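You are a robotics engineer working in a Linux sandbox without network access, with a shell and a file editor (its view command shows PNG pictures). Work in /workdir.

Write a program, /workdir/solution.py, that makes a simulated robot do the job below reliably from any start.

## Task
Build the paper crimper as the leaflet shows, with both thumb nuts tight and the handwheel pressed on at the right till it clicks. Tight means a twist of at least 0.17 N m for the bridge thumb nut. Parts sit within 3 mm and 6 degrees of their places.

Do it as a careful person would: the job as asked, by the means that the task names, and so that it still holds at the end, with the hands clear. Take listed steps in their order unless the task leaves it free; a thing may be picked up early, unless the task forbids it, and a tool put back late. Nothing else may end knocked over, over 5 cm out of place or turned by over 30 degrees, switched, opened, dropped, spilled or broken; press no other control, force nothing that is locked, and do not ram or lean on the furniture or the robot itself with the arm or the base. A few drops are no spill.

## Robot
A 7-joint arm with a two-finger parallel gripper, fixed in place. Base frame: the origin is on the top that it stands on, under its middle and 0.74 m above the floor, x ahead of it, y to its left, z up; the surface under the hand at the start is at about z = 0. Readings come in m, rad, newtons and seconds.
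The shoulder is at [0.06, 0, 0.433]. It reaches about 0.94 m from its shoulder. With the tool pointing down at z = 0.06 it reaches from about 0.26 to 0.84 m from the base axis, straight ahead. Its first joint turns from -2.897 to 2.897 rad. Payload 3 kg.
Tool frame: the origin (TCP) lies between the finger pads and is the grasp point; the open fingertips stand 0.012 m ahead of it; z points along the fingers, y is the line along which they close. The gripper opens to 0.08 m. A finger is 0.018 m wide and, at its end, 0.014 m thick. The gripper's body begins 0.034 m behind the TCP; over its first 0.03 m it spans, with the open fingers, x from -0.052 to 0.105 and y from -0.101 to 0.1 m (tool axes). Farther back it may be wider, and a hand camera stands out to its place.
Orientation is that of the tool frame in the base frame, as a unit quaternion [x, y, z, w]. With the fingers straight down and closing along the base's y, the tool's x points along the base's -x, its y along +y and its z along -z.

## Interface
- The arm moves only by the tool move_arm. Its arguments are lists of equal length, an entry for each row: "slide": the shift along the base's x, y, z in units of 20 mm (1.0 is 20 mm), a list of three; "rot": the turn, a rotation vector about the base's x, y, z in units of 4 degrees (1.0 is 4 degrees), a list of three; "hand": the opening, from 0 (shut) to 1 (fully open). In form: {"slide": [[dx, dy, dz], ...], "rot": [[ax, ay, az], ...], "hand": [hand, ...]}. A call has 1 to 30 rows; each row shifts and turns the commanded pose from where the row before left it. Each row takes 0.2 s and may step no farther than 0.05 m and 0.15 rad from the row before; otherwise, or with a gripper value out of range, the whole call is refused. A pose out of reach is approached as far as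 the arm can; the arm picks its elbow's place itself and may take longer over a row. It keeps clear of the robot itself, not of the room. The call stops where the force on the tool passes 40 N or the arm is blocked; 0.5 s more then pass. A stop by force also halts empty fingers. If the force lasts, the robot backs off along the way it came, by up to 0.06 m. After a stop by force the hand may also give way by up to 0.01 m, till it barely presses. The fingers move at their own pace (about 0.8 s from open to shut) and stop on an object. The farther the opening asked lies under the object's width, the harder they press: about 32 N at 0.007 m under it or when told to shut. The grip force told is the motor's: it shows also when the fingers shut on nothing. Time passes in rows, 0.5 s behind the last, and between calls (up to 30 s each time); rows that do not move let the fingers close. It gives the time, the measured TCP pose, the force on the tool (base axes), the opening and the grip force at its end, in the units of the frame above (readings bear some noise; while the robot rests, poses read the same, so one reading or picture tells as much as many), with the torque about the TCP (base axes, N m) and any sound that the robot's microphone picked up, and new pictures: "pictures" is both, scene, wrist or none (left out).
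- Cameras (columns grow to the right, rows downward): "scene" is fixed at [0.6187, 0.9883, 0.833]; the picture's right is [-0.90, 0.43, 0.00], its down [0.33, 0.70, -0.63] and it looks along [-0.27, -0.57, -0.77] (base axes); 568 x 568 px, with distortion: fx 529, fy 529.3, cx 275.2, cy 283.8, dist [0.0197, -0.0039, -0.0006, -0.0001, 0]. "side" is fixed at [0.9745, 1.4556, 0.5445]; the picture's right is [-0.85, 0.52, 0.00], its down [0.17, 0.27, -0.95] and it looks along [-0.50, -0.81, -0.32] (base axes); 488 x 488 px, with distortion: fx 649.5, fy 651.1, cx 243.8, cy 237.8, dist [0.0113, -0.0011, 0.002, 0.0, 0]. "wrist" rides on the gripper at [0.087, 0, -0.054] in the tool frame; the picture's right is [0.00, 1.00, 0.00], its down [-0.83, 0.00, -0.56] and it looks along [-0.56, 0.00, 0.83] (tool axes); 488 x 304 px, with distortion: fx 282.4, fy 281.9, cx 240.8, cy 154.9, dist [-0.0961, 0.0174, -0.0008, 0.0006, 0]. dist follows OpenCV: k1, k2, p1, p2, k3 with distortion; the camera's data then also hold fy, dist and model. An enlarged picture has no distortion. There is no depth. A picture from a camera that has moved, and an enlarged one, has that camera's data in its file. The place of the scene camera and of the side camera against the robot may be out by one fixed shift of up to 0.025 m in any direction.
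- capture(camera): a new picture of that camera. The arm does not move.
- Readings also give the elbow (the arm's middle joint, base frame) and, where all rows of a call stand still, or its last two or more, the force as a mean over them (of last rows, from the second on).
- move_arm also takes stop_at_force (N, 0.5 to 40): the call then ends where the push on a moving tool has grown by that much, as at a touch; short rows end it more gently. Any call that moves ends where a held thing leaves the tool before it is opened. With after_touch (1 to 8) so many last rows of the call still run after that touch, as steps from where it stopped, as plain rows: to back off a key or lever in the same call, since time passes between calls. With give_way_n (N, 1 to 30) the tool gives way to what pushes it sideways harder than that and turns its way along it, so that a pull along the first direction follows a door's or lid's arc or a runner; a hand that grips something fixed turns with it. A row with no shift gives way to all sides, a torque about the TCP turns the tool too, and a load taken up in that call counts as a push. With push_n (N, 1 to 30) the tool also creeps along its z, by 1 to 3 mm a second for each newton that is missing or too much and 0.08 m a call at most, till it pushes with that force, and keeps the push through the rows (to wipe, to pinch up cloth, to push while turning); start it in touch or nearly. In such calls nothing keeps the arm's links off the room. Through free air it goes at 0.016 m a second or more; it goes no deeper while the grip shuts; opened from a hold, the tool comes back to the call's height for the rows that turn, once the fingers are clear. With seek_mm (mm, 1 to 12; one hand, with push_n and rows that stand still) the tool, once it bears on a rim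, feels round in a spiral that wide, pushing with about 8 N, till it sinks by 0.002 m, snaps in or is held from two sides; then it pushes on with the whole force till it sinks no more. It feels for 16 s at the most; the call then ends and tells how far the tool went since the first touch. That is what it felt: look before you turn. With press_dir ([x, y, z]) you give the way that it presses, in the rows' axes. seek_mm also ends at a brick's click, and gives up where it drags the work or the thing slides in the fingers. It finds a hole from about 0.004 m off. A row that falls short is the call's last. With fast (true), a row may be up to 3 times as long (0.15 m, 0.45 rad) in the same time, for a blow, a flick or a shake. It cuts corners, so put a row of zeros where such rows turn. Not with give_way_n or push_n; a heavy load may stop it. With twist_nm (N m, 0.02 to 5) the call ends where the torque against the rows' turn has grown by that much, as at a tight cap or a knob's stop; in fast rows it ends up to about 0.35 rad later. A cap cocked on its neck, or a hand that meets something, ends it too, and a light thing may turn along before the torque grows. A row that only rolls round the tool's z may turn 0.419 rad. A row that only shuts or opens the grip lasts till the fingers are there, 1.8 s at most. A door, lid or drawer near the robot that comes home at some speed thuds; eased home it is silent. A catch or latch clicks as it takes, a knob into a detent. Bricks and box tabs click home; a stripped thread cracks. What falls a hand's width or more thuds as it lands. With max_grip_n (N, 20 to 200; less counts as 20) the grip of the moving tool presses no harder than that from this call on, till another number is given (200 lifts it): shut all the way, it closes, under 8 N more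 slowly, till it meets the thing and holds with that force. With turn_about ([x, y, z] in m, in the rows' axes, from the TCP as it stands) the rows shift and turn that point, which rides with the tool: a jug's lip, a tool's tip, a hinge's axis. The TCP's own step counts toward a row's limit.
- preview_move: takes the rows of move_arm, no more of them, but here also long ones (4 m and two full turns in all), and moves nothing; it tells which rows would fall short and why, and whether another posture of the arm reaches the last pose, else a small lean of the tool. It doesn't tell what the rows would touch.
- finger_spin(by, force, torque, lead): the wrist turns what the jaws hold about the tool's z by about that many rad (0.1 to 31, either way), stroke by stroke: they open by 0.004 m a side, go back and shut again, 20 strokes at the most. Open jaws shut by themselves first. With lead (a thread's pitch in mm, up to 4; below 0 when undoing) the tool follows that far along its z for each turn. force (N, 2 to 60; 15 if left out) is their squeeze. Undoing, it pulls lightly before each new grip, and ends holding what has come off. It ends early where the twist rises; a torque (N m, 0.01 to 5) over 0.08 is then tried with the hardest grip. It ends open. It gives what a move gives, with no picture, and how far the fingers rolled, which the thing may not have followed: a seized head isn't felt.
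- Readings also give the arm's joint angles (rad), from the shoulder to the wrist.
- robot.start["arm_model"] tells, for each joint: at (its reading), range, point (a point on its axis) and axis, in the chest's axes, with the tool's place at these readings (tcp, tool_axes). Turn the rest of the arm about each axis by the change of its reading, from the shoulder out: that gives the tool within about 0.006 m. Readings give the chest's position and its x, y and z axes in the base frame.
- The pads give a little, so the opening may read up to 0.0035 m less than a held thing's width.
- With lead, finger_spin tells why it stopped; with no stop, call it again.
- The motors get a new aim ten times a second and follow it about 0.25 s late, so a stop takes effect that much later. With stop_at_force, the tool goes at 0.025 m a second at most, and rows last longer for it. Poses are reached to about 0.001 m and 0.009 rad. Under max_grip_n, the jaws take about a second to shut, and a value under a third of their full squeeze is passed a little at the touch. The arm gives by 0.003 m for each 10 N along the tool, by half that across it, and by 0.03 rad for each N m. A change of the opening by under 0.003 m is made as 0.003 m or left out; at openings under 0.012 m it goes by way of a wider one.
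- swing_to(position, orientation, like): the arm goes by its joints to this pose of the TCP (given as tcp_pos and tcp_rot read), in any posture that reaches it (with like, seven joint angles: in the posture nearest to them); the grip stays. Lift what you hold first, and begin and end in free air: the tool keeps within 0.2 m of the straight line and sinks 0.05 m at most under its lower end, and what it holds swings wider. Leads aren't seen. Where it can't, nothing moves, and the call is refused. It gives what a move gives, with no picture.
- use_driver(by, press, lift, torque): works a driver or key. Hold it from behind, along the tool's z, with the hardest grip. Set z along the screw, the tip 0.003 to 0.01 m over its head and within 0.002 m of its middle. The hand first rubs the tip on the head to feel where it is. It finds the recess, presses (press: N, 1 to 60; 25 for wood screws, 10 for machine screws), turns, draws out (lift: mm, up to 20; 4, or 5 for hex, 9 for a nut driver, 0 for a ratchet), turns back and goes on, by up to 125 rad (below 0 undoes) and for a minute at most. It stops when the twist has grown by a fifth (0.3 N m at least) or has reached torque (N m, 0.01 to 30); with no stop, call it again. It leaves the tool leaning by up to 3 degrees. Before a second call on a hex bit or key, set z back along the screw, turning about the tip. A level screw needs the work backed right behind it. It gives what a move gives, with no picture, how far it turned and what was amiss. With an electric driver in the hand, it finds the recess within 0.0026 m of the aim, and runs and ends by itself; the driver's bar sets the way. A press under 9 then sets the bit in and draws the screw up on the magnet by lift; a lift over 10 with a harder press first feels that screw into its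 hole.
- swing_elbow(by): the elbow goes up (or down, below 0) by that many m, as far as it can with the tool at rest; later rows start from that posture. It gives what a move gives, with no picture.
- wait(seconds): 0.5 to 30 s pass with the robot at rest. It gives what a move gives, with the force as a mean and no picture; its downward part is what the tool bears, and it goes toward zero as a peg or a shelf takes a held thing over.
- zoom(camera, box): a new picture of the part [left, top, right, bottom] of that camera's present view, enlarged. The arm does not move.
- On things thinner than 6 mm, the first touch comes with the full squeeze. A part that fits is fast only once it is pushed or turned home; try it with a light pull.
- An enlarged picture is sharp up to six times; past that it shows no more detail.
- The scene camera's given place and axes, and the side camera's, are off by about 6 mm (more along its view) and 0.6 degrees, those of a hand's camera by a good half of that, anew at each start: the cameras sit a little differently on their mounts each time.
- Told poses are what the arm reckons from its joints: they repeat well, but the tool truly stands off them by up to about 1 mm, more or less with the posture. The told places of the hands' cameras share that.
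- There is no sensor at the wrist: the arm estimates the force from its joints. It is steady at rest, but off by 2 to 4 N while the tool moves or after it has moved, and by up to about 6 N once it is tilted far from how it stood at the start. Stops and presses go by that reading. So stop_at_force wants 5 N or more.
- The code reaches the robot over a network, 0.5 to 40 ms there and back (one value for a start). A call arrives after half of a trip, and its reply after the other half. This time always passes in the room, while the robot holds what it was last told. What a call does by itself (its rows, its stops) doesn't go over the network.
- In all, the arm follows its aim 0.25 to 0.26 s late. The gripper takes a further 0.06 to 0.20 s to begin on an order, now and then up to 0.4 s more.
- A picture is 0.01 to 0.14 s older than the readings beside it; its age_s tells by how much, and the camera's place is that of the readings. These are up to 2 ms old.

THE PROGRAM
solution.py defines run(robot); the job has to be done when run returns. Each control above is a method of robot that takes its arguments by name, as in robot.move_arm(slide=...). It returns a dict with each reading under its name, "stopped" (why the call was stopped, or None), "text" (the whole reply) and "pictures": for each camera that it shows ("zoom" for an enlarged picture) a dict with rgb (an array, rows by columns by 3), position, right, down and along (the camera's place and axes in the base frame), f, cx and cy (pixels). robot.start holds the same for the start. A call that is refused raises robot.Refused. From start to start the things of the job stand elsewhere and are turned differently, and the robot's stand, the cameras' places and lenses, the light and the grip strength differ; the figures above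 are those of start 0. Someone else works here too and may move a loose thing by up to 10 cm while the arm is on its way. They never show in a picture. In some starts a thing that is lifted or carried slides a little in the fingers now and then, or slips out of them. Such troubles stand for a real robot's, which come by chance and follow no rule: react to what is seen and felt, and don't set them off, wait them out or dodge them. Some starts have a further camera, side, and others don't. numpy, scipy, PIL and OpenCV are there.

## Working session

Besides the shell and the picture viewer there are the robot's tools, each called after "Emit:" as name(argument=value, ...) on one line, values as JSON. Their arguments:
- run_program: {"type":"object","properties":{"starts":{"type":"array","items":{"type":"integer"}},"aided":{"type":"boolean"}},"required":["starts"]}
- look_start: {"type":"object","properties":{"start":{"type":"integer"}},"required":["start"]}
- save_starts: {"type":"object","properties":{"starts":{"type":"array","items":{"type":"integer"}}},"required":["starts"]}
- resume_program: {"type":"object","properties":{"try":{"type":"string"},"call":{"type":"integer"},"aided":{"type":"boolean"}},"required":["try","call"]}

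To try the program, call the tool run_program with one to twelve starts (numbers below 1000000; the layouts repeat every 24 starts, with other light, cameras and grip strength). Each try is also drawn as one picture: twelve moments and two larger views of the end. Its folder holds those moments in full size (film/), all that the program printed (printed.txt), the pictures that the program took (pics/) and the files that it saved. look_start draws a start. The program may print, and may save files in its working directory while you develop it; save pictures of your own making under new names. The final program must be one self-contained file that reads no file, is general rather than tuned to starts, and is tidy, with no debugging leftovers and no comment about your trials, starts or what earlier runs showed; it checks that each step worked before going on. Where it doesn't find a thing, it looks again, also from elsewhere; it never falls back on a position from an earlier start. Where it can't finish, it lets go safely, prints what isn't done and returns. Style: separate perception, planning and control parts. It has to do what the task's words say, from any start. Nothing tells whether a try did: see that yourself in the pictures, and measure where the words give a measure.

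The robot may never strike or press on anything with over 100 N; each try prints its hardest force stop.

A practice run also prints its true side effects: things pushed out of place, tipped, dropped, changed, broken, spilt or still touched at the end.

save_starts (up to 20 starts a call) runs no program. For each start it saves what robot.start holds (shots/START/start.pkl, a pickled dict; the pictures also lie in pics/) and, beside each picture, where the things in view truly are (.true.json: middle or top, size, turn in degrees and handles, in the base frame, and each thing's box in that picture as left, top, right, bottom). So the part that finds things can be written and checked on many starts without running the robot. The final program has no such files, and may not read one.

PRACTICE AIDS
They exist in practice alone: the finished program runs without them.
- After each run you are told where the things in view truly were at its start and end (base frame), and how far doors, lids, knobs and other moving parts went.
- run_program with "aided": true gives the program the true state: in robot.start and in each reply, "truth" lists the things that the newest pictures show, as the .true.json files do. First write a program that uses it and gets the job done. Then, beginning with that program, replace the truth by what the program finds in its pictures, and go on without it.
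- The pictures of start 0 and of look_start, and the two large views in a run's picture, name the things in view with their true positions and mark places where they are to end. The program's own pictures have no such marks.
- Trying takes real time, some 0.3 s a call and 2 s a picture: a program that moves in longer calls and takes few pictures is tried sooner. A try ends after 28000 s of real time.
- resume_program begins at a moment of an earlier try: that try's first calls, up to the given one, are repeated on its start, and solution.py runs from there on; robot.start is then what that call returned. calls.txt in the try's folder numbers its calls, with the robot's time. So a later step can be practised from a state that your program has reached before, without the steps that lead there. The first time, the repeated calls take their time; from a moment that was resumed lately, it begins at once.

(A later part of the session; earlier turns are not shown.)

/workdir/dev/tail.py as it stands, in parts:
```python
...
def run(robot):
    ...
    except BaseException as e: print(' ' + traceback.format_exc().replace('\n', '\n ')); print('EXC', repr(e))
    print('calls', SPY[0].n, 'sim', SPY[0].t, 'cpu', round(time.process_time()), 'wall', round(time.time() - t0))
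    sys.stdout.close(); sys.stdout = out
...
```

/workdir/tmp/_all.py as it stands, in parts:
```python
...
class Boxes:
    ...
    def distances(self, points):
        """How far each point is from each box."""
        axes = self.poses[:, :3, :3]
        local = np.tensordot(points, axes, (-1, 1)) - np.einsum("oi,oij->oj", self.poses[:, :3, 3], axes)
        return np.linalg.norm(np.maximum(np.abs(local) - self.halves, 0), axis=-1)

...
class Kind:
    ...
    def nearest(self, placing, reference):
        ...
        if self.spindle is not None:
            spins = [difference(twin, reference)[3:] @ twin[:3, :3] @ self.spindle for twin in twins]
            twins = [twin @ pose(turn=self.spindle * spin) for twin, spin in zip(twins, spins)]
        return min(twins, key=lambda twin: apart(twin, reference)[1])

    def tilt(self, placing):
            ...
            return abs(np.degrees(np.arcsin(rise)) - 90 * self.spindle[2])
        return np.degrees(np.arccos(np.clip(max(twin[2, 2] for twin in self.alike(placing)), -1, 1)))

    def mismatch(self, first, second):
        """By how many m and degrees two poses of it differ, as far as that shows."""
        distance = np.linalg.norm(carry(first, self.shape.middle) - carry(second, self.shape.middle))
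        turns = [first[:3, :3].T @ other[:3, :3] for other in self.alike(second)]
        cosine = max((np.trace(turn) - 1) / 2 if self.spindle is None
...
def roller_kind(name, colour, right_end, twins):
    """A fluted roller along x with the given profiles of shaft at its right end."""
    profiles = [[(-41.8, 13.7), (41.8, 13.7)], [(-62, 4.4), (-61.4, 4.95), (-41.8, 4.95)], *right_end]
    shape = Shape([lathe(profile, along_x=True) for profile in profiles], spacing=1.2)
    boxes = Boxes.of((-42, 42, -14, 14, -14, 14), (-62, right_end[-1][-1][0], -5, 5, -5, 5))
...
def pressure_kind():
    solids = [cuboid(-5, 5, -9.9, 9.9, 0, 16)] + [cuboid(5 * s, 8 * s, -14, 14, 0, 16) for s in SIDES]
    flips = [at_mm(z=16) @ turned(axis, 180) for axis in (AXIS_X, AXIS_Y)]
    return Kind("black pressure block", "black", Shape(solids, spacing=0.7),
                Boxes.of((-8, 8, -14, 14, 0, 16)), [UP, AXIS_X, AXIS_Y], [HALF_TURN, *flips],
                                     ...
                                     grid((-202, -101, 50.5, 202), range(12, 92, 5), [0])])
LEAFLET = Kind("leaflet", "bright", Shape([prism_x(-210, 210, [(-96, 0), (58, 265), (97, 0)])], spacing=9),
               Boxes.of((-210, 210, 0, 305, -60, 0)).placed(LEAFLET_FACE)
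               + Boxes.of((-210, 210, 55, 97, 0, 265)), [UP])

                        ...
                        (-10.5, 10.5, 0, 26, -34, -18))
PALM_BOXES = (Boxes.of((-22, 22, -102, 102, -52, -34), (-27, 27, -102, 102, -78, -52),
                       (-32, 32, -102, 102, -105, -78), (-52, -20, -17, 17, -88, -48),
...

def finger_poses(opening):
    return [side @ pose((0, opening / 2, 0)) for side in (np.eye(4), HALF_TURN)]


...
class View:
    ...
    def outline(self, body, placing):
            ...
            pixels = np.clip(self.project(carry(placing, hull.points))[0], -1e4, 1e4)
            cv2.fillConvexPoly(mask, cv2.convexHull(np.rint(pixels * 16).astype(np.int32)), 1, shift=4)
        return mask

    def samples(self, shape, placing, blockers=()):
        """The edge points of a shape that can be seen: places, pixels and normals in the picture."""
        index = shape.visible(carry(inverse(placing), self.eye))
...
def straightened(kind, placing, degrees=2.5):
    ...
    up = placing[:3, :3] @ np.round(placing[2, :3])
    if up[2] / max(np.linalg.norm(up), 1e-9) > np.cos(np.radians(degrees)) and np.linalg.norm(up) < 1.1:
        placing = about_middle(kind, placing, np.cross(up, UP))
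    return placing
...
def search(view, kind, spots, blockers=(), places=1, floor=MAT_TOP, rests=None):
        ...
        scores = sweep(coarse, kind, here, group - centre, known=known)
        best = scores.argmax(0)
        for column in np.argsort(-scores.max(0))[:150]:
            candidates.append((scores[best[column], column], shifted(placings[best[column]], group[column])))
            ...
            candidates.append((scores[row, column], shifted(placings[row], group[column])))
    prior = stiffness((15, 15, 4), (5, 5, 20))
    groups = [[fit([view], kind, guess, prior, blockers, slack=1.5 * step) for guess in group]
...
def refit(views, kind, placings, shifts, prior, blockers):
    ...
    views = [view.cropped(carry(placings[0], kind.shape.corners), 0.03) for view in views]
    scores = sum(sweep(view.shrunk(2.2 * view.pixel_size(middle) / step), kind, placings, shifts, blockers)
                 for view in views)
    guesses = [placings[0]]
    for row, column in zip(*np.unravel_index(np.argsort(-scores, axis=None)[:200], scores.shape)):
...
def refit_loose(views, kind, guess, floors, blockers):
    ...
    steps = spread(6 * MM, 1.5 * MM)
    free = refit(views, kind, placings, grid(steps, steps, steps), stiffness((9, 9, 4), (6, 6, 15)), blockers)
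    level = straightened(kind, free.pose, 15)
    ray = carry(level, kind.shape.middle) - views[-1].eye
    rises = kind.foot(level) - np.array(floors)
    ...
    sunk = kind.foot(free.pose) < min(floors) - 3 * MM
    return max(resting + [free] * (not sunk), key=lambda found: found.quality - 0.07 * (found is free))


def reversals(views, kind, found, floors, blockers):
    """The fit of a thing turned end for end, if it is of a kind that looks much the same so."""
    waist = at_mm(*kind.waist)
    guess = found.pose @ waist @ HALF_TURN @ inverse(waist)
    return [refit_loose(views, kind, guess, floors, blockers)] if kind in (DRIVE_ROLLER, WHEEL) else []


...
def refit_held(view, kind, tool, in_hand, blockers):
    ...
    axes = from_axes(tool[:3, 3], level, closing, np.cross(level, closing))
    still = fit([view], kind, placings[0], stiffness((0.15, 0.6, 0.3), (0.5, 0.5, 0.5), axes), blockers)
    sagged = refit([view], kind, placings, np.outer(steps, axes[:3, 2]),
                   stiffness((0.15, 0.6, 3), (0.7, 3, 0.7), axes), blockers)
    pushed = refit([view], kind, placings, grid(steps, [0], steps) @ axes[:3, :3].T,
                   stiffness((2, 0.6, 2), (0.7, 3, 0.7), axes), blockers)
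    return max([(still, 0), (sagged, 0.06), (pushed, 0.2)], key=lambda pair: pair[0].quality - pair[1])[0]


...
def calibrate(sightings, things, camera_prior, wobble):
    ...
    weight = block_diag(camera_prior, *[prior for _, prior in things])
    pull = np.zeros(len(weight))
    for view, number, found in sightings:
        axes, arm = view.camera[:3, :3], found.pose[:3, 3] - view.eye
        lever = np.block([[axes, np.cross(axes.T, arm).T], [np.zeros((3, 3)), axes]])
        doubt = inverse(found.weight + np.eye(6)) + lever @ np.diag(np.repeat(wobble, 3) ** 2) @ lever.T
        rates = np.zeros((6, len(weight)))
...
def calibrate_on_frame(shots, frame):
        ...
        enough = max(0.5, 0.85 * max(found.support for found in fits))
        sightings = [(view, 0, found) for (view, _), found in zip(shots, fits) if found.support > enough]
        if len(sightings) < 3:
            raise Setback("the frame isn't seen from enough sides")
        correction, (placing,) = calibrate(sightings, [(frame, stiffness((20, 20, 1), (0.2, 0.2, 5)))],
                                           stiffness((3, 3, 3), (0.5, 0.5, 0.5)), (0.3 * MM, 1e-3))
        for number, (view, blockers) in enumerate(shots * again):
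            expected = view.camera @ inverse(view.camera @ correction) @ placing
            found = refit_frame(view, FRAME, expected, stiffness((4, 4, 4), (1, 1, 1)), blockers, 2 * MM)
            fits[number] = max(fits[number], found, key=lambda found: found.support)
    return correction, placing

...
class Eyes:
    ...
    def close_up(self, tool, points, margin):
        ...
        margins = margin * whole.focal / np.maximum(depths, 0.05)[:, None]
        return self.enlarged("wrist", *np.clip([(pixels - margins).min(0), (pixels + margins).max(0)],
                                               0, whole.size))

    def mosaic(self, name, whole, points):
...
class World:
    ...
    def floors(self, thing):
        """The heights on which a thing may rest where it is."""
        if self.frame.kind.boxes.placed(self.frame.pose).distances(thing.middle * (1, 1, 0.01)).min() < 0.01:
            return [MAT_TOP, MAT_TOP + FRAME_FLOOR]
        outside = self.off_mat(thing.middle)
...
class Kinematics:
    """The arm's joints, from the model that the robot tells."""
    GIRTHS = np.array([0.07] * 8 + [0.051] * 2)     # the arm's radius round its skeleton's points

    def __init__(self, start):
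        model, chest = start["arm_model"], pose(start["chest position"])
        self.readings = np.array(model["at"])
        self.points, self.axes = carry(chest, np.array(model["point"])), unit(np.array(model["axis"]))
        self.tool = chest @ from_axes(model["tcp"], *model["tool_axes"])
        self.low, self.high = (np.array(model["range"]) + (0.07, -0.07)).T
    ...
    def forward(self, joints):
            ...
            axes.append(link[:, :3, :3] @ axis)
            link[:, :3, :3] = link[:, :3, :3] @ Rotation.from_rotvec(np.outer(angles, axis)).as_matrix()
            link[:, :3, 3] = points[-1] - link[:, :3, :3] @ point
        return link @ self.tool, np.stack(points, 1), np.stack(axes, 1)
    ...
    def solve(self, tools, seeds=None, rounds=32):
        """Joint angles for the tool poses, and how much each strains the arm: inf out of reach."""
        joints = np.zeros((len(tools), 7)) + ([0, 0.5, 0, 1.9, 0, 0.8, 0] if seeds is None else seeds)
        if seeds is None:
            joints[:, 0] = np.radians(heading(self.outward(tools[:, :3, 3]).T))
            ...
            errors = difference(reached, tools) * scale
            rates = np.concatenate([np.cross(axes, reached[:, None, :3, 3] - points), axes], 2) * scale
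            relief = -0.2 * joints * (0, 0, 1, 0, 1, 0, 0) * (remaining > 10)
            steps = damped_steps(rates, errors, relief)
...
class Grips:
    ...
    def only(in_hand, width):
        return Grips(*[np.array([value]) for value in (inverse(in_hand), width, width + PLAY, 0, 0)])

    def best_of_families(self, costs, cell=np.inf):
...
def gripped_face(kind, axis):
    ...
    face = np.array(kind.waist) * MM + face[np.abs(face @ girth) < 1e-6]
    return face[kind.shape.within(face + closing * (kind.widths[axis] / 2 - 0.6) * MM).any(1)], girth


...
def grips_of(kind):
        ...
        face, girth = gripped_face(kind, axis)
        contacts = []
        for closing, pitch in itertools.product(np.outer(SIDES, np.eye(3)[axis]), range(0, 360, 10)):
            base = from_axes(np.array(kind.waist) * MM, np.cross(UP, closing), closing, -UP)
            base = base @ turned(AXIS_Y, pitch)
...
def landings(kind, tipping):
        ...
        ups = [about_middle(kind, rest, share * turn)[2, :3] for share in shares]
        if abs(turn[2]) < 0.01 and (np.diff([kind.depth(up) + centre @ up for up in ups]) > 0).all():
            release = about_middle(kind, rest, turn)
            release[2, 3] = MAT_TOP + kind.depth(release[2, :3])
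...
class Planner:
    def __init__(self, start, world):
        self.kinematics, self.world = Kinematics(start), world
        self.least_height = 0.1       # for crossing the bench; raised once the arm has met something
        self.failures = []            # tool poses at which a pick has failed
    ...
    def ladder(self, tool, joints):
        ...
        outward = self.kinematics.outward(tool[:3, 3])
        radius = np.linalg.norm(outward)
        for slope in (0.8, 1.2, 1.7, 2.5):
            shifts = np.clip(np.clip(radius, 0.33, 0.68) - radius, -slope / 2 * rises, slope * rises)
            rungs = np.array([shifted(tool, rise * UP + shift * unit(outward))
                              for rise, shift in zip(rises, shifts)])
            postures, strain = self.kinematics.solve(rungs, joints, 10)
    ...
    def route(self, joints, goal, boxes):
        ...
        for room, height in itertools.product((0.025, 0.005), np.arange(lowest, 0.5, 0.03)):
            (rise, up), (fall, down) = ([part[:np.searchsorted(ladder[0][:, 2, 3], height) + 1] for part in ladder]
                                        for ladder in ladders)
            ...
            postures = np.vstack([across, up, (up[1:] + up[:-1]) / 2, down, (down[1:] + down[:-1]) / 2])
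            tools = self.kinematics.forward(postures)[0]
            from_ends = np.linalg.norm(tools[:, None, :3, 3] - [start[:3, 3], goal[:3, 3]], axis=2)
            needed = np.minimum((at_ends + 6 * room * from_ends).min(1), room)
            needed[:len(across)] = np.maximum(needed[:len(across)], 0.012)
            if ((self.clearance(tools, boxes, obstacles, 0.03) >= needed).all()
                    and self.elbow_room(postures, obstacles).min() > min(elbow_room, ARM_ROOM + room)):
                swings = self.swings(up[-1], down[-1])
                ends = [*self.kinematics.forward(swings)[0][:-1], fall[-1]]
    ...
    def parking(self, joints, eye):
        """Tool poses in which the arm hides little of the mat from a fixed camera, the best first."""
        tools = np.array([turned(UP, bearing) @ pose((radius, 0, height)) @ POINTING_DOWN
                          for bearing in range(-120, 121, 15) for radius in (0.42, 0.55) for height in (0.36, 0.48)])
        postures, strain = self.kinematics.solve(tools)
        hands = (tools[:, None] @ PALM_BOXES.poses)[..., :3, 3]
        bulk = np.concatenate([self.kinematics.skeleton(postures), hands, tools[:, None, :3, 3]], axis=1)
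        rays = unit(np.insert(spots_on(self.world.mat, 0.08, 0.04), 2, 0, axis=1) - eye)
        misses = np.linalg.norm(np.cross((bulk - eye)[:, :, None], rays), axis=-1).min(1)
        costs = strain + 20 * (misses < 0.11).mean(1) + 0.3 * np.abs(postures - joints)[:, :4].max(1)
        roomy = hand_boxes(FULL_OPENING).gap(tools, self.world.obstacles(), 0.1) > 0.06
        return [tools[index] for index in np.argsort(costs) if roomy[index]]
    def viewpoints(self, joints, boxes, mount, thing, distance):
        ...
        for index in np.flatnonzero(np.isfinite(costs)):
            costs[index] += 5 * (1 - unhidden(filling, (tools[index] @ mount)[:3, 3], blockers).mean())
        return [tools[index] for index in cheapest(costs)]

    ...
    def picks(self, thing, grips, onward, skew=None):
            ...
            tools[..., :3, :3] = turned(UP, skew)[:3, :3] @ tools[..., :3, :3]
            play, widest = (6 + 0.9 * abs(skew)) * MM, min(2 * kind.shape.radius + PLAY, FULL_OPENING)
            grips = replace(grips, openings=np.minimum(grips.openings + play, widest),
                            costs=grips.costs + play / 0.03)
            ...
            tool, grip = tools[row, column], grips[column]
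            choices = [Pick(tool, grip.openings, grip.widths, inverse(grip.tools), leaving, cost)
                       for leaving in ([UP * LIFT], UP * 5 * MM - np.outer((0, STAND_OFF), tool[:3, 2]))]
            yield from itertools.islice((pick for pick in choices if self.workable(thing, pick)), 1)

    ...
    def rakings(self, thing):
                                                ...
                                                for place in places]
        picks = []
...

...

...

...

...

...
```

```bash
cd /workdir/tmp; cat > e3.py <<'EOF'
from ed import *
A,B,C,D,E,F,G,H,I='a_geometry b_models c_vision d_search e_world f_planning g_control h_scout i_job'.split()
sub(A,'''        axes = self.poses[:, :3, :3]
        local = np.tensordot(points, axes, (-1, 1)) - np.einsum("oi,oij->oj", self.poses[:, :3, 3], axes)
''','''        axes, middles = self.poses[:, :3, :3], self.poses[:, :3, 3]
        local = np.tensordot(points, axes, (-1, 1)) - np.einsum("oi,oij->oj", middles, axes)
''')
sub(B,'''            spins = [difference(twin, reference)[3:] @ twin[:3, :3] @ self.spindle for twin in twins]
            twins = [twin @ pose(turn=self.spindle * spin) for twin, spin in zip(twins, spins)]
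''','''            turns = [difference(twin, reference)[3:] @ twin[:3, :3] for twin in twins]
            twins = [twin @ pose(turn=self.spindle * (turn @ self.spindle))
                     for twin, turn in zip(twins, turns)]
''')
sub(B,'''        return np.degrees(np.arccos(np.clip(max(twin[2, 2] for twin in self.alike(placing)), -1, 1)))
''','''        cosine = max(twin[2, 2] for twin in self.alike(placing))
        return np.degrees(np.arccos(np.clip(cosine, -1, 1)))
''')
sub(B,'''        distance = np.linalg.norm(carry(first, self.shape.middle) - carry(second, self.shape.middle))
''','''        distance = np.linalg.norm(carry(first - second, self.shape.middle))
''')
sub(B,'''    profiles = [[(-41.8, 13.7), (41.8, 13.7)], [(-62, 4.4), (-61.4, 4.95), (-41.8, 4.95)], *right_end]
''','''    left_end = [(-62, 4.4), (-61.4, 4.95), (-41.8, 4.95)]
    profiles = [[(-41.8, 13.7), (41.8, 13.7)], left_end, *right_end]
''')
sub(B,'''    solids = [cuboid(-5, 5, -9.9, 9.9, 0, 16)] + [cuboid(5 * s, 8 * s, -14, 14, 0, 16) for s in SIDES]
''','''    solids = [cuboid(-5, 5, -9.9, 9.9, 0, 16)]
    solids += [cuboid(5 * s, 8 * s, -14, 14, 0, 16) for s in SIDES]
''')
sub(B,'''LEAFLET = Kind("leaflet", "bright", Shape([prism_x(-210, 210, [(-96, 0), (58, 265), (97, 0)])], spacing=9),
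''','''LEAFLET = Kind("leaflet", "bright",
               Shape([prism_x(-210, 210, [(-96, 0), (58, 265), (97, 0)])], spacing=9),
''')
between(B,'PALM_BOXES = (','\n\ndef finger_poses','''CAMERA_BOXES = (
    Boxes.of((-28, 28, -6, 6, -6, 6)).placed(at_mm(56, 0, -83.5) @ turned(AXIS_Y, -25.6))
    + Boxes.of((-14, 14, -14, 14, -14, 14)).placed(at_mm(94, 0, -66) @ turned(AXIS_Y, -34)))
PALM_BOXES = Boxes.of((-22, 22, -102, 102, -52, -34), (-27, 27, -102, 102, -78, -52),
                      (-32, 32, -102, 102, -105, -78), (-52, -20, -17, 17, -88, -48),
                      (-44, 44, -48, 96, -210, -105), (-52, 52, -52, 52, -290, -170)) + CAMERA_BOXES
''')
sub(C,'''            cv2.fillConvexPoly(mask, cv2.convexHull(np.rint(pixels * 16).astype(np.int32)), 1, shift=4)
''','''            corners = cv2.convexHull(np.rint(pixels * 16).astype(np.int32))
            cv2.fillConvexPoly(mask, corners, 1, shift=4)
''')
sub(C,'"""The edge points of a shape that can be seen: places, pixels and normals in the picture."""','"""The visible edge points of a shape: places, pixels and normals in the picture."""')
sub(D,'''    if up[2] / max(np.linalg.norm(up), 1e-9) > np.cos(np.radians(degrees)) and np.linalg.norm(up) < 1.1:
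''','''    if unit(up)[2] > np.cos(np.radians(degrees)) and np.linalg.norm(up) < 1.1:
''')
between(D,'''        best = scores.argmax(0)
        for column in np.argsort(-scores.max(0))''','''    prior = stiffness((15, 15, 4)''','''        best_spots = np.argsort(-scores.max(0))[:150]
        pairs = [*zip(scores.argmax(0)[best_spots], best_spots), *enumerate(scores.argmax(1))]
        candidates += [(scores[row, column], shifted(placings[row], group[column]))
                       for row, column in pairs]
''')
sub(D,'''    scores = sum(sweep(view.shrunk(2.2 * view.pixel_size(middle) / step), kind, placings, shifts, blockers)
                 for view in views)
''','''    coarse = [view.shrunk(2.2 * view.pixel_size(middle) / step) for view in views]
    scores = sum(sweep(view, kind, placings, shifts, blockers) for view in coarse)
''')
sub(D,'''    free = refit(views, kind, placings, grid(steps, steps, steps), stiffness((9, 9, 4), (6, 6, 15)), blockers)
''','''    free = refit(views, kind, placings, grid(steps, steps, steps),
                 stiffness((9, 9, 4), (6, 6, 15)), blockers)
''')
sub(D,'''    return max(resting + [free] * (not sunk), key=lambda found: found.quality - 0.07 * (found is free))
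''','''    return max(resting if sunk else [*resting, free],
               key=lambda found: found.quality - 0.07 * (found is free))
''')
sub(D,'''    waist = at_mm(*kind.waist)
    guess = found.pose @ waist @ HALF_TURN @ inverse(waist)
    return [refit_loose(views, kind, guess, floors, blockers)] if kind in (DRIVE_ROLLER, WHEEL) else []
''','''    if kind not in (DRIVE_ROLLER, WHEEL):
        return []
    waist = at_mm(*kind.waist)
    guess = found.pose @ waist @ HALF_TURN @ inverse(waist)
    return [refit_loose(views, kind, guess, floors, blockers)]
''')
sub(D,'''    still = fit([view], kind, placings[0], stiffness((0.15, 0.6, 0.3), (0.5, 0.5, 0.5), axes), blockers)
''','''    still = fit([view], kind, placings[0],
                stiffness((0.15, 0.6, 0.3), (0.5, 0.5, 0.5), axes), blockers)
''')
sub(D,'''    return max([(still, 0), (sagged, 0.06), (pushed, 0.2)], key=lambda pair: pair[0].quality - pair[1])[0]
''','''    rivals = [(still, 0), (sagged, 0.06), (pushed, 0.2)]
    return max(rivals, key=lambda rival: rival[0].quality - rival[1])[0]
''')
sub(D,'''    pull = np.zeros(len(weight))
    for view, number, found in sightings:''','''    pull, unsteadiness = np.zeros(len(weight)), np.diag(np.repeat(wobble, 3) ** 2)
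    for view, number, found in sightings:''')
sub(D,'lever @ np.diag(np.repeat(wobble, 3) ** 2) @ lever.T','lever @ unsteadiness @ lever.T')
sub(D,'''        sightings = [(view, 0, found) for (view, _), found in zip(shots, fits) if found.support > enough]
''','''        sightings = [(view, 0, found) for (view, _), found in zip(shots, fits)
                     if found.support > enough]
''')
sub(D,'''        correction, (placing,) = calibrate(sightings, [(frame, stiffness((20, 20, 1), (0.2, 0.2, 5)))],
                                           stiffness((3, 3, 3), (0.5, 0.5, 0.5)), (0.3 * MM, 1e-3))
''','''        correction, (placing,) = calibrate(
            sightings, [(frame, stiffness((20, 20, 1), (0.2, 0.2, 5)))],
            stiffness((3, 3, 3), (0.5, 0.5, 0.5)), (0.3 * MM, 1e-3))
''')
sub(D,'''            found = refit_frame(view, FRAME, expected, stiffness((4, 4, 4), (1, 1, 1)), blockers, 2 * MM)
''','''            found = refit_frame(view, FRAME, expected, stiffness((4, 4, 4), (1, 1, 1)),
                                blockers, 2 * MM)
''')
sub(E,'''        return self.enlarged("wrist", *np.clip([(pixels - margins).min(0), (pixels + margins).max(0)],
                                               0, whole.size))
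''','''        corners = [(pixels - margins).min(0), (pixels + margins).max(0)]
        return self.enlarged("wrist", *np.clip(corners, 0, whole.size))
''')
sub(E,'''        if self.frame.kind.boxes.placed(self.frame.pose).distances(thing.middle * (1, 1, 0.01)).min() < 0.01:
''','''        frame = self.frame.kind.boxes.placed(self.frame.pose)
        if frame.distances(thing.middle * (1, 1, 0.01)).min() < 0.01:
''')
sub(F,'''        self.points, self.axes = carry(chest, np.array(model["point"])), unit(np.array(model["axis"]))
''','''        self.points = carry(chest, np.array(model["point"]))
        self.axes = unit(np.array(model["axis"]))
''')
sub(F,'''            link[:, :3, :3] = link[:, :3, :3] @ Rotation.from_rotvec(np.outer(angles, axis)).as_matrix()
''','''            turns = Rotation.from_rotvec(np.outer(angles, axis)).as_matrix()
            link[:, :3, :3] = link[:, :3, :3] @ turns
''')
sub(F,'''        joints = np.zeros((len(tools), 7)) + ([0, 0.5, 0, 1.9, 0, 0.8, 0] if seeds is None else seeds)
''','''        joints = np.zeros((len(tools), 7)) + (self.EASY if seeds is None else seeds)
''')
sub(F,'''round its skeleton's points
''','''round its skeleton's points
    EASY = (0, 0.5, 0, 1.9, 0, 0.8, 0)              # a posture with the tool pointing down
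''')
sub(F,'''            rates = np.concatenate([np.cross(axes, reached[:, None, :3, 3] - points), axes], 2) * scale
''','''            levers = reached[:, None, :3, 3] - points
            rates = np.concatenate([np.cross(axes, levers), axes], 2) * scale
''')
sub(F,'''        return Grips(*[np.array([value]) for value in (inverse(in_hand), width, width + PLAY, 0, 0)])
''','''        values = inverse(in_hand), width, width + PLAY, 0, 0
        return Grips(*[np.array([value]) for value in values])
''')
sub(F,'''    return face[kind.shape.within(face + closing * (kind.widths[axis] / 2 - 0.6) * MM).any(1)], girth
''','''    under_skin = face + closing * (kind.widths[axis] / 2 - 0.6) * MM
    return face[kind.shape.within(under_skin).any(1)], girth
''')
sub(F,'''        contacts = []
        for closing, pitch in itertools.product(np.outer(SIDES, np.eye(3)[axis]), range(0, 360, 10)):
''','''        closings, contacts = np.outer(SIDES, np.eye(3)[axis]), []
        for closing, pitch in itertools.product(closings, range(0, 360, 10)):
''')
sub(F,'''        if abs(turn[2]) < 0.01 and (np.diff([kind.depth(up) + centre @ up for up in ups]) > 0).all():
''','''        falls_back = (np.diff([kind.depth(up) + centre @ up for up in ups]) > 0).all()
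        if abs(turn[2]) < 0.01 and falls_back:
''')
sub(F,'# for crossing the bench; raised once the arm has met something','# for crossing the bench; raised once the arm meets something')
sub(F,'''        radius = np.linalg.norm(outward)
        for slope in (0.8, 1.2, 1.7, 2.5):
            shifts = np.clip(np.clip(radius, 0.33, 0.68) - radius, -slope / 2 * rises, slope * rises)
''','''        radius = np.linalg.norm(outward)
        to_ease = np.clip(radius, 0.33, 0.68) - radius
        for slope in (0.8, 1.2, 1.7, 2.5):
            shifts = np.clip(to_ease, -slope / 2 * rises, slope * rises)
''')
between(F,'''            (rise, up), (fall, down) = (''','''            tools = self.kinematics.forward(postures)[0]
            from_ends''','''            counts = [np.searchsorted(rungs[:, 2, 3], height) + 1 for rungs, _ in ladders]
            (rise, up), (fall, down) = [(rungs[:count], postures[:count])
                                        for (rungs, postures), count in zip(ladders, counts)]
            across = np.linspace(up[-1], down[-1], int(np.abs(up[-1] - down[-1]).max() / 0.04) + 2)
            halfway = [(part[1:] + part[:-1]) / 2 for part in (up, down)]
            postures = np.vstack([across, up, down, *halfway])
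''')
sub(F,'''            if ((self.clearance(tools, boxes, obstacles, 0.03) >= needed).all()
                    and self.elbow_room(postures, obstacles).min() > min(elbow_room, ARM_ROOM + room)):
''','''            needed_by_arm = min(elbow_room, ARM_ROOM + room)
            if ((self.clearance(tools, boxes, obstacles, 0.03) >= needed).all()
                    and self.elbow_room(postures, obstacles).min() > needed_by_arm):
''')
sub(F,'"""Tool poses in which the arm hides little of the mat from a fixed camera, the best first."""','"""Tool poses in which the arm hides little of the mat from a camera, the best first."""')
sub(F,'''                          for bearing in range(-120, 121, 15) for radius in (0.42, 0.55) for height in (0.36, 0.48)])
''','''                          for bearing, radius, height
                          in grid(spread(120, 15), (0.42, 0.55), (0.36, 0.48))])
''')
sub(F,'''        bulk = np.concatenate([self.kinematics.skeleton(postures), hands, tools[:, None, :3, 3]], axis=1)
''','''        bulk = np.hstack([self.kinematics.skeleton(postures), hands, tools[:, None, :3, 3]])
''')
sub(F,'''        costs = strain + 20 * (misses < 0.11).mean(1) + 0.3 * np.abs(postures - joints)[:, :4].max(1)
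''','''        travel = np.abs(postures - joints)[:, :4].max(1)
        costs = strain + 20 * (misses < 0.11).mean(1) + 0.3 * travel
''')
sub(F,'''            costs[index] += 5 * (1 - unhidden(filling, (tools[index] @ mount)[:3, 3], blockers).mean())
''','''            eye = (tools[index] @ mount)[:3, 3]
            costs[index] += 5 * (1 - unhidden(filling, eye, blockers).mean())
''')
sub(F,'''            play, widest = (6 + 0.9 * abs(skew)) * MM, min(2 * kind.shape.radius + PLAY, FULL_OPENING)
''','''            play = (6 + 0.9 * abs(skew)) * MM
            widest = min(2 * kind.shape.radius + PLAY, FULL_OPENING)
''')
sub(F,'''            choices = [Pick(tool, grip.openings, grip.widths, inverse(grip.tools), leaving, cost)
                       for leaving in ([UP * LIFT], UP * 5 * MM - np.outer((0, STAND_OFF), tool[:3, 2]))]
''','''            backward = UP * 5 * MM - np.outer((0, STAND_OFF), tool[:3, 2])
            choices = [Pick(tool, grip.openings, grip.widths, inverse(grip.tools), leaving, cost)
                       for leaving in ([UP * LIFT], backward)]
''')
sub(F,'''        picks = []
        for number, lean, depth, side in itertools.product(
                np.flatnonzero(costs < costs[-1]), range(0, 66, 5), (12, 6), (np.eye(4), HALF_TURN)):
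''','''        gainful, picks = np.flatnonzero(costs < costs[-1]), []
        for number, lean, depth, side in itertools.product(
                gainful, range(0, 66, 5), (12, 6), (np.eye(4), HALF_TURN)):
''')
sub(F,'''        tools, costs = np.array([pick.tool for pick in picks]), np.array([pick.cost for pick in picks])
''','''        tools = np.array([pick.tool for pick in picks])
        costs = np.array([pick.cost for pick in picks])
''')
sub(G,'''        return "fall short" not in self.robot.preview_move(**self.rows(self.steps_through(poses)))["text"]
''','''        preview = self.robot.preview_move(**self.rows(self.steps_through(poses)))
        return "fall short" not in preview["text"]
''')
sub(G,'''            self.planner.least_height = min(max(self.planner.least_height, self.arm.tool[2, 3]) + 0.06, 0.35)
''','''            height = max(self.planner.least_height, self.arm.tool[2, 3])
            self.planner.least_height = min(height + 0.06, 0.35)
''')
sub(H,'''        self.pilot, self.arm, self.world, self.planner = pilot, pilot.arm, pilot.world, pilot.planner
''','''        self.pilot, self.arm = pilot, pilot.arm
        self.world, self.planner = pilot.world, pilot.planner
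''')
sub(H,'''        return self.planner.viewpoints(self.arm.joints, self.pilot.boxes(), self.eyes.mount, thing, distance)
''','''        return self.planner.viewpoints(self.arm.joints, self.pilot.boxes(), self.eyes.mount,
                                       thing, distance)
''')
sub(H,'''        first_seen = world.frame.pose
        if not any(world.read_frame(self.eyes.whole("wrist"), spots_around(world.frame.middle, 0.13, FRAME), 3 * MM)
''','''        first_seen, spots = world.frame.pose, spots_around(world.frame.middle, 0.13, FRAME)
        if not any(world.read_frame(self.eyes.whole("wrist"), spots, 3 * MM)
''')
sub(H,'''        if not self.world.read_frame(view, spots_on(self.world.mat, 0.12, search_step(FRAME)), doubt):
''','''        spots = spots_on(self.world.mat, 0.12, search_step(FRAME))
        if not self.world.read_frame(view, spots, doubt):
''')
sub(H,'''        found = refit_frame(view, frame.kind, frame.pose, prior, self.blockers(frame), 3 * MM + frame.doubt)
''','''        found = refit_frame(view, frame.kind, frame.pose, prior, self.blockers(frame),
                            3 * MM + frame.doubt)
''')
sub(H,'''            chosen.append(max(choices, key=lambda tool: min(apart(tool, other)[1] for other in chosen)))
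''','''            angles = [min(apart(tool, other)[1] for other in chosen) for tool in choices]
            chosen.append(choices[np.argmax(angles)])
''')
sub(H,'''        correction, _ = calibrate(sightings, things, stiffness((20, 20, 20), (0.7, 0.7, 0.7)), (1e-4, 1e-4))
''','''        correction, _ = calibrate(sightings, things, stiffness((20, 20, 20), (0.7, 0.7, 0.7)),
                                  (1e-4, 1e-4))
''')
sub(H,'''                    world.read_parts(view, kind, spots_around(place, 0.1, kind), MAT_TOP + FRAME_FLOOR)
''','''                    world.read_parts(view, kind, spots_around(place, 0.1, kind),
                                     MAT_TOP + FRAME_FLOOR)
''')
sub(I,'''        return view is None or was_doubtful or self.move_away(thing, view, self.planner.staging_picks)
''','''        return (view is None or was_doubtful
                or self.move_away(thing, view, self.planner.staging_picks))
''')
sub(I,'''            arm.glide(*[tool for tool in way_out if tool[2, 3] > arm.tool[2, 3] - 5 * MM], stop_at_force=30)
''','''            above = [tool for tool in way_out if tool[2, 3] > arm.tool[2, 3] - 5 * MM]
            arm.glide(*above, stop_at_force=30)
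''')
sub(I,'''        there = difference(arm.tool, goal)[:3] @ inward < leeway and apart(arm.tool, goal)[0] < 9 * MM
''','''        left = difference(arm.tool, goal)[:3]
        there = left @ inward < leeway and np.linalg.norm(left) < 9 * MM
''')
EOF
python e3.py; cd ..; awk 'length > 100 {print FILENAME":"FNR": "$0}' src/*.py; ./build.sh; python tmp/unused.py; cd tmp; python r57.py | grep route | head -2; W="useful" python hard.py 17 2>&1 | tail -3
```

```text
2772 solution.py
unused: ['__add__', '__len__', '__getitem__', 'run']
yaw30 p10 r0 at[ 221. -567.   33.] -> yaw13 p10 r0 at[ 228. -195.  141.] route True q [ 0.06  0.15 -0.74  2.97  0.81  0.3  -0.15] elbow [0.06] c 2.9
yaw30 p-10 r0 at[ 240. -600.   34.] -> yaw-167 p-10 r-0 at[ 228. -196.  142.] route True q [ 0.1   0.15 -0.78  2.97  0.82  0.3  -3.29] elbow [0.06] c 3.1
== 17 black pressure block [157. 310.  10.] [-0.29 -0.18  0.94]
useful 0s
```

```bash
cd /workdir; sed -i "s/    print('calls', SPY\[0\].n, 'sim'/    import resource; print('MB', resource.getrusage(0).ru_maxrss >> 10, 'calls', SPY[0].n, 'sim'/" dev/tail.py; ./build.sh dev
```

```text
2875 solution.py
```

Emit:
run_program(starts=[42,44,81,49,50,53])

```text
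start 42: the program ran to its end; ended at 1039 s after 414 calls; force stops 0; side effects: none; picture: runs/057_start42/film.png
truly, at the start (base frame, m): paper crimper frame middle [0.603, 0.122, 0.064], turned -45.0 degrees; silver drive roller middle [0.606, 0.342, 0.024], turned -57.0 degrees; gold top roller middle [0.287, 0.027, 0.024], turned -49.0 degrees; white bearing block middle [0.453, 0.082, 0.02], turned -108.0 degrees; black pressure block middle [0.456, 0.013, 0.014], turned 67.0 degrees; white bearing block middle [0.739, 0.21, 0.02], turned 163.0 degrees; black pressure block middle [0.821, 0.322, 0.014], turned -89.0 degrees; silver bridge middle [0.435, -0.094, 0.017], turned 45.0 degrees; black feed plate middle [0.484, 0.276, 0.019], turned 35.0 degrees; bridge thumb nut middle [0.264, 0.066, 0.012], turned -38.0 degrees; bridge thumb nut middle [0.708, 0.246, 0.012], turned 17.0 degrees; black handwheel middle [0.774, 0.24, 0.034], turned -134.0 degrees; paper crimper leaflet middle [0.344, 0.383, 0.133], turned 48.0 degrees
truly, at the end (base frame, m): paper crimper frame middle [0.602, 0.122, 0.064], turned -45.0 degrees; silver drive roller middle [0.62, 0.129, 0.056], turned 45.0 degrees; gold top roller middle [0.615, 0.136, 0.084], turned 45.0 degrees; white bearing block middle [0.651, 0.099, 0.076], turned -45.0 degrees; black pressure block middle [0.578, 0.171, 0.098], turned 135.0 degrees; white bearing block middle [0.579, 0.171, 0.076], turned 135.0 degrees; black pressure block middle [0.651, 0.099, 0.098], turned 135.0 degrees; silver bridge middle [0.614, 0.135, 0.11], turned 135.0 degrees; black feed plate middle [0.58, 0.099, 0.063], turned 136.0 degrees; bridge thumb nut middle [0.565, 0.157, 0.119],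 turned -69.0 degrees; bridge thumb nut middle [0.664, 0.112, 0.119], turned -7.0 degrees; black handwheel middle [0.669, 0.08, 0.056], turned 45.0 degrees
The paper crimper is built.
MB 869 calls 414 sim 1038.7 cpu 226 wall 1612

start 44: the program ran to its end; ended at 1109 s after 450 calls; force stops 0; side effects: none; picture: runs/057_start44/film.png
truly, at the start (base frame, m): paper crimper frame middle [0.268, 0.446, 0.064], turned 91.0 degrees; silver drive roller middle [0.166, 0.672, 0.024], turned -9.0 degrees; gold top roller middle [0.174, 0.224, 0.024], turned 1.0 degrees; white bearing block middle [0.293, 0.135, 0.02], turned 52.0 degrees; black pressure block middle [0.167, 0.382, 0.014], turned -160.0 degrees; white bearing block middle [0.13, 0.578, 0.02], turned 17.0 degrees; black pressure block middle [0.382, 0.493, 0.014], turned 96.0 degrees; silver bridge middle [0.364, 0.248, 0.017], turned 91.0 degrees; black feed plate middle [0.136, 0.509, 0.019], turned 110.0 degrees; bridge thumb nut middle [0.233, 0.224, 0.012], turned 138.0 degrees; bridge thumb nut middle [0.259, 0.681, 0.012], turned -147.0 degrees; black handwheel middle [0.355, 0.724, 0.034], turned -89.0 degrees; blue project board middle [0.28, 0.446, 0.011], turned 91.0 degrees; paper crimper leaflet middle [-0.068, 0.436, 0.133], turned 86.0 degrees
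truly, at the end (base frame, m): paper crimper frame middle [0.268, 0.446, 0.064], turned 91.0 degrees; silver drive roller middle [0.251, 0.453, 0.056], turned -179.0 degrees; gold top roller middle [0.251, 0.446, 0.084], turned -179.0 degrees; white bearing block middle [0.252, 0.395, 0.076], turned 91.0 degrees; black pressure block middle [0.252, 0.395, 0.098], turned 91.0 degrees; white bearing block middle [0.25, 0.497, 0.076], turned 91.0 degrees; black pressure block middle [0.25, 0.497, 0.098], turned 91.0 degrees; silver bridge middle [0.251, 0.446, 0.11], turned 91.0 degrees; black feed plate middle [0.301, 0.447, 0.063], turned -89.0 degrees; bridge thumb nut middle [0.27, 0.395, 0.119], turned -86.0 degrees; bridge thumb nut middle [0.23, 0.497, 0.119], turned -16.0 degrees; black handwheel middle [0.249, 0.523, 0.056], turned 1.0 degrees; paper crimper leaflet middle [-0.068, 0.436, 0.133], turned 86.0 degrees
Setback: the white bearing block has left the jaws.
The paper crimper is built.
MB 786 calls 450 sim 1108.5 cpu 259 wall 1573

start 81: the program ran to its end; ended at 1178 s after 478 calls; force stops 0; side effects: none; picture: runs/057_start81/film.png
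truly, at the start (base frame, m): paper crimper frame middle [0.242, -0.256, 0.064], turned -167.0 degrees; silver drive roller middle [0.17, -0.028, 0.024], turned -11.0 degrees; gold top roller middle [0.174, -0.476, 0.024], turned 1.0 degrees; white bearing block middle [0.442, -0.376, 0.02], turned -149.0 degrees; black pressure block middle [0.301, -0.577, 0.014], turned 119.0 degrees; white bearing block middle [0.187, -0.139, 0.02], turned -128.0 degrees; black pressure block middle [0.359, 0.112, 0.014], turned 81.0 degrees; silver bridge middle [0.364, -0.454, 0.017], turned 91.0 degrees; black feed plate middle [0.403, -0.194, 0.019], turned 37.0 degrees; bridge thumb nut middle [0.292, -0.532, 0.012], turned -155.0 degrees; bridge thumb nut middle [0.301, 0.028, 0.012], turned -140.0 degrees; black handwheel middle [0.359, 0.022, 0.034], turned -91.0 degrees; blue project board middle [0.282, -0.255, 0.011], turned 91.0 degrees
truly, at the end (base frame, m): paper crimper frame middle [0.242, -0.256, 0.064], turned -167.0 degrees; silver drive roller middle [0.239, -0.274, 0.056], turned 103.0 degrees; gold top roller middle [0.245, -0.273, 0.084], turned -77.0 degrees; white bearing block middle [0.296, -0.262, 0.076], turned -167.0 degrees; black pressure block middle [0.295, -0.261, 0.098], turned -166.0 degrees; white bearing block middle [0.196, -0.285, 0.076], turned -167.0 degrees; black pressure block middle [0.196, -0.284, 0.098], turned 13.0 degrees; silver bridge middle [0.245, -0.273, 0.11], turned -167.0 degrees; black feed plate middle [0.234, -0.225, 0.063], turned -167.0 degrees; bridge thumb nut middle [0.291, -0.243, 0.119], turned -50.0 degrees; bridge thumb nut middle [0.2, -0.303, 0.119], turned -60.0 degrees; black handwheel middle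 [0.17, -0.29, 0.056], turned 103.0 degrees; paper crimper leaflet middle [-0.035, -0.367, 0.133], turned 94.0 degrees
Setback: there is no place for the thumb nut.
Setback: the thumb nut has left the jaws.
The paper crimper is built.
MB 1165 calls 478 sim 1177.7 cpu 306 wall 1627

start 49: the program ran to its end; ended at 1128 s after 423 calls; force stops 0; side effects: none; picture: runs/057_start49/film.png
truly, at the start (base frame, m): paper crimper frame middle [0.501, -0.24, 0.064], turned 157.0 degrees; silver drive roller middle [0.697, -0.196, 0.024], turned -107.0 degrees; gold top roller middle [0.25, -0.209, 0.024], turned -92.0 degrees; white bearing block middle [0.173, -0.325, 0.02], turned 54.0 degrees; black pressure block middle [0.378, -0.372, 0.014], turned -116.0 degrees; white bearing block middle [0.801, -0.188, 0.02], turned 42.0 degrees; black pressure block middle [0.674, -0.336, 0.014], turned -88.0 degrees; silver bridge middle [0.275, -0.398, 0.017], turned 2.0 degrees; black feed plate middle [0.817, -0.275, 0.019], turned -22.0 degrees; bridge thumb nut middle [0.141, -0.269, 0.012], turned 128.0 degrees; bridge thumb nut middle [0.725, -0.243, 0.012], turned 122.0 degrees; black handwheel middle [0.751, -0.385, 0.034], turned 179.0 degrees; paper crimper leaflet middle [0.431, 0.018, 0.133], turned -2.0 degrees
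truly, at the end (base frame, m): paper crimper frame middle [0.501, -0.24, 0.064], turned 156.0 degrees; silver drive roller middle [0.487, -0.254, 0.056], turned 67.0 degrees; gold top roller middle [0.494, -0.256, 0.084], turned -113.0 degrees; white bearing block middle [0.541, -0.277, 0.076], turned -23.0 degrees; black pressure block middle [0.54, -0.277, 0.098], turned -24.0 degrees; white bearing block middle [0.447, -0.236, 0.076], turned -23.0 degrees; black pressure block middle [0.446, -0.236, 0.098], turned -24.0 degrees; silver bridge middle [0.494, -0.257, 0.11], turned -23.0 degrees; black feed plate middle [0.513, -0.211, 0.063], turned 157.0 degrees; bridge thumb nut middle [0.548, -0.259, 0.119], turned 53.0 degrees; bridge thumb nut middle [0.439, -0.254, 0.119], turned 88.0 degrees; black handwheel middle [0.423, -0.226, 0.056], turned 67.0 degrees; paper crimper leaflet middle [0.431, 0.018, 0.133], turned -2.0 degrees
Setback: the white bearing block isn't where it was.
The paper crimper is built.
MB 949 calls 423 sim 1127.8 cpu 243 wall 1628

start 50: the program ran to its end; ended at 1076 s after 415 calls; force stops 0; side effects: none; picture: runs/057_start50/film.png
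truly, at the start (base frame, m): paper crimper frame middle [0.49, -0.271, 0.064], turned -57.0 degrees; silver drive roller middle [0.723, -0.15, 0.024], turned -96.0 degrees; gold top roller middle [0.276, -0.167, 0.024], turned -87.0 degrees; white bearing block middle [0.288, -0.303, 0.02], turned -128.0 degrees; black pressure block middle [0.361, -0.404, 0.014], turned -98.0 degrees; white bearing block middle [0.658, -0.298, 0.02], turned -88.0 degrees; black pressure block middle [0.73, -0.337, 0.014], turned 142.0 degrees; silver bridge middle [0.303, -0.356, 0.017], turned 2.0 degrees; black feed plate middle [0.673, -0.406, 0.019], turned -72.0 degrees; bridge thumb nut middle [0.177, -0.266, 0.012], turned -173.0 degrees; bridge thumb nut middle [0.747, -0.217, 0.012], turned 19.0 degrees; black handwheel middle [0.778, -0.338, 0.034], turned -178.0 degrees
truly, at the end (base frame, m): paper crimper frame middle [0.49, -0.271, 0.064], turned -57.0 degrees; silver drive roller middle [0.509, -0.268, 0.056], turned -147.0 degrees; gold top roller middle [0.505, -0.262, 0.084], turned -146.0 degrees; white bearing block middle [0.476, -0.219, 0.076], turned -57.0 degrees; black pressure block middle [0.532, -0.305, 0.098], turned 123.0 degrees; white bearing block middle [0.533, -0.305, 0.076], turned -56.0 degrees; black pressure block middle [0.476, -0.219, 0.098], turned -57.0 degrees; silver bridge middle [0.505, -0.263, 0.11], turned -57.0 degrees; black feed plate middle [0.463, -0.289, 0.063], turned -57.0 degrees; bridge thumb nut middle [0.461, -0.229, 0.119], turned -5.0 degrees; bridge thumb nut middle [0.548, -0.294, 0.119], turned 98.0 degrees; black handwheel middle [0.547, -0.327, 0.056], turned -147.0 degrees
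The paper crimper is built.
MB 877 calls 415 sim 1076.0 cpu 237 wall 1579

start 53: the program ran to its end; ended at 1009 s after 410 calls; force stops 0; side effects: none; picture: runs/057_start53/film.png
truly, at the start (base frame, m): paper crimper frame middle [0.5, 0.136, 0.064], turned 45.0 degrees; silver drive roller middle [0.592, 0.366, 0.024], turned -55.0 degrees; gold top roller middle [0.276, 0.05, 0.024], turned -45.0 degrees; white bearing block middle [0.349, 0.045, 0.02], turned -110.0 degrees; black pressure block middle [0.385, 0.156, 0.014], turned 161.0 degrees; white bearing block middle [0.602, 0.102, 0.02], turned 108.0 degrees; black pressure block middle [0.826, 0.283, 0.014], turned -116.0 degrees; silver bridge middle [0.424, -0.071, 0.017], turned 45.0 degrees; black feed plate middle [0.714, 0.13, 0.019], turned -111.0 degrees; bridge thumb nut middle [0.315, -0.153, 0.012], turned -123.0 degrees; bridge thumb nut middle [0.708, 0.308, 0.012], turned -85.0 degrees; black handwheel middle [0.761, 0.266, 0.034], turned -135.0 degrees
truly, at the end (base frame, m): paper crimper frame middle [0.5, 0.136, 0.064], turned 45.0 degrees; silver drive roller middle [0.493, 0.154, 0.056], turned 135.0 degrees; gold top roller middle [0.487, 0.149, 0.084], turned -45.0 degrees; white bearing block middle [0.451, 0.112, 0.076], turned -135.0 degrees; black pressure block middle [0.523, 0.185, 0.098], turned -135.0 degrees; white bearing block middle [0.523, 0.185, 0.076], turned 45.0 degrees; black pressure block middle [0.451, 0.112, 0.098], turned 45.0 degrees; silver bridge middle [0.488, 0.148, 0.11], turned 45.0 degrees; black feed plate middle [0.524, 0.114, 0.063], turned -135.0 degrees; bridge thumb nut middle [0.51, 0.198, 0.119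], turned -3.0 degrees; bridge thumb nut middle [0.465, 0.099, 0.119], turned -138.0 degrees; black handwheel middle [0.542, 0.204, 0.056], turned -45.0 degrees; paper crimper leaflet middle [0.341, 0.406, 0.133], turned 33.0 degrees
The paper crimper is built.
MB 766 calls 410 sim 1008.7 cpu 224 wall 1511
```

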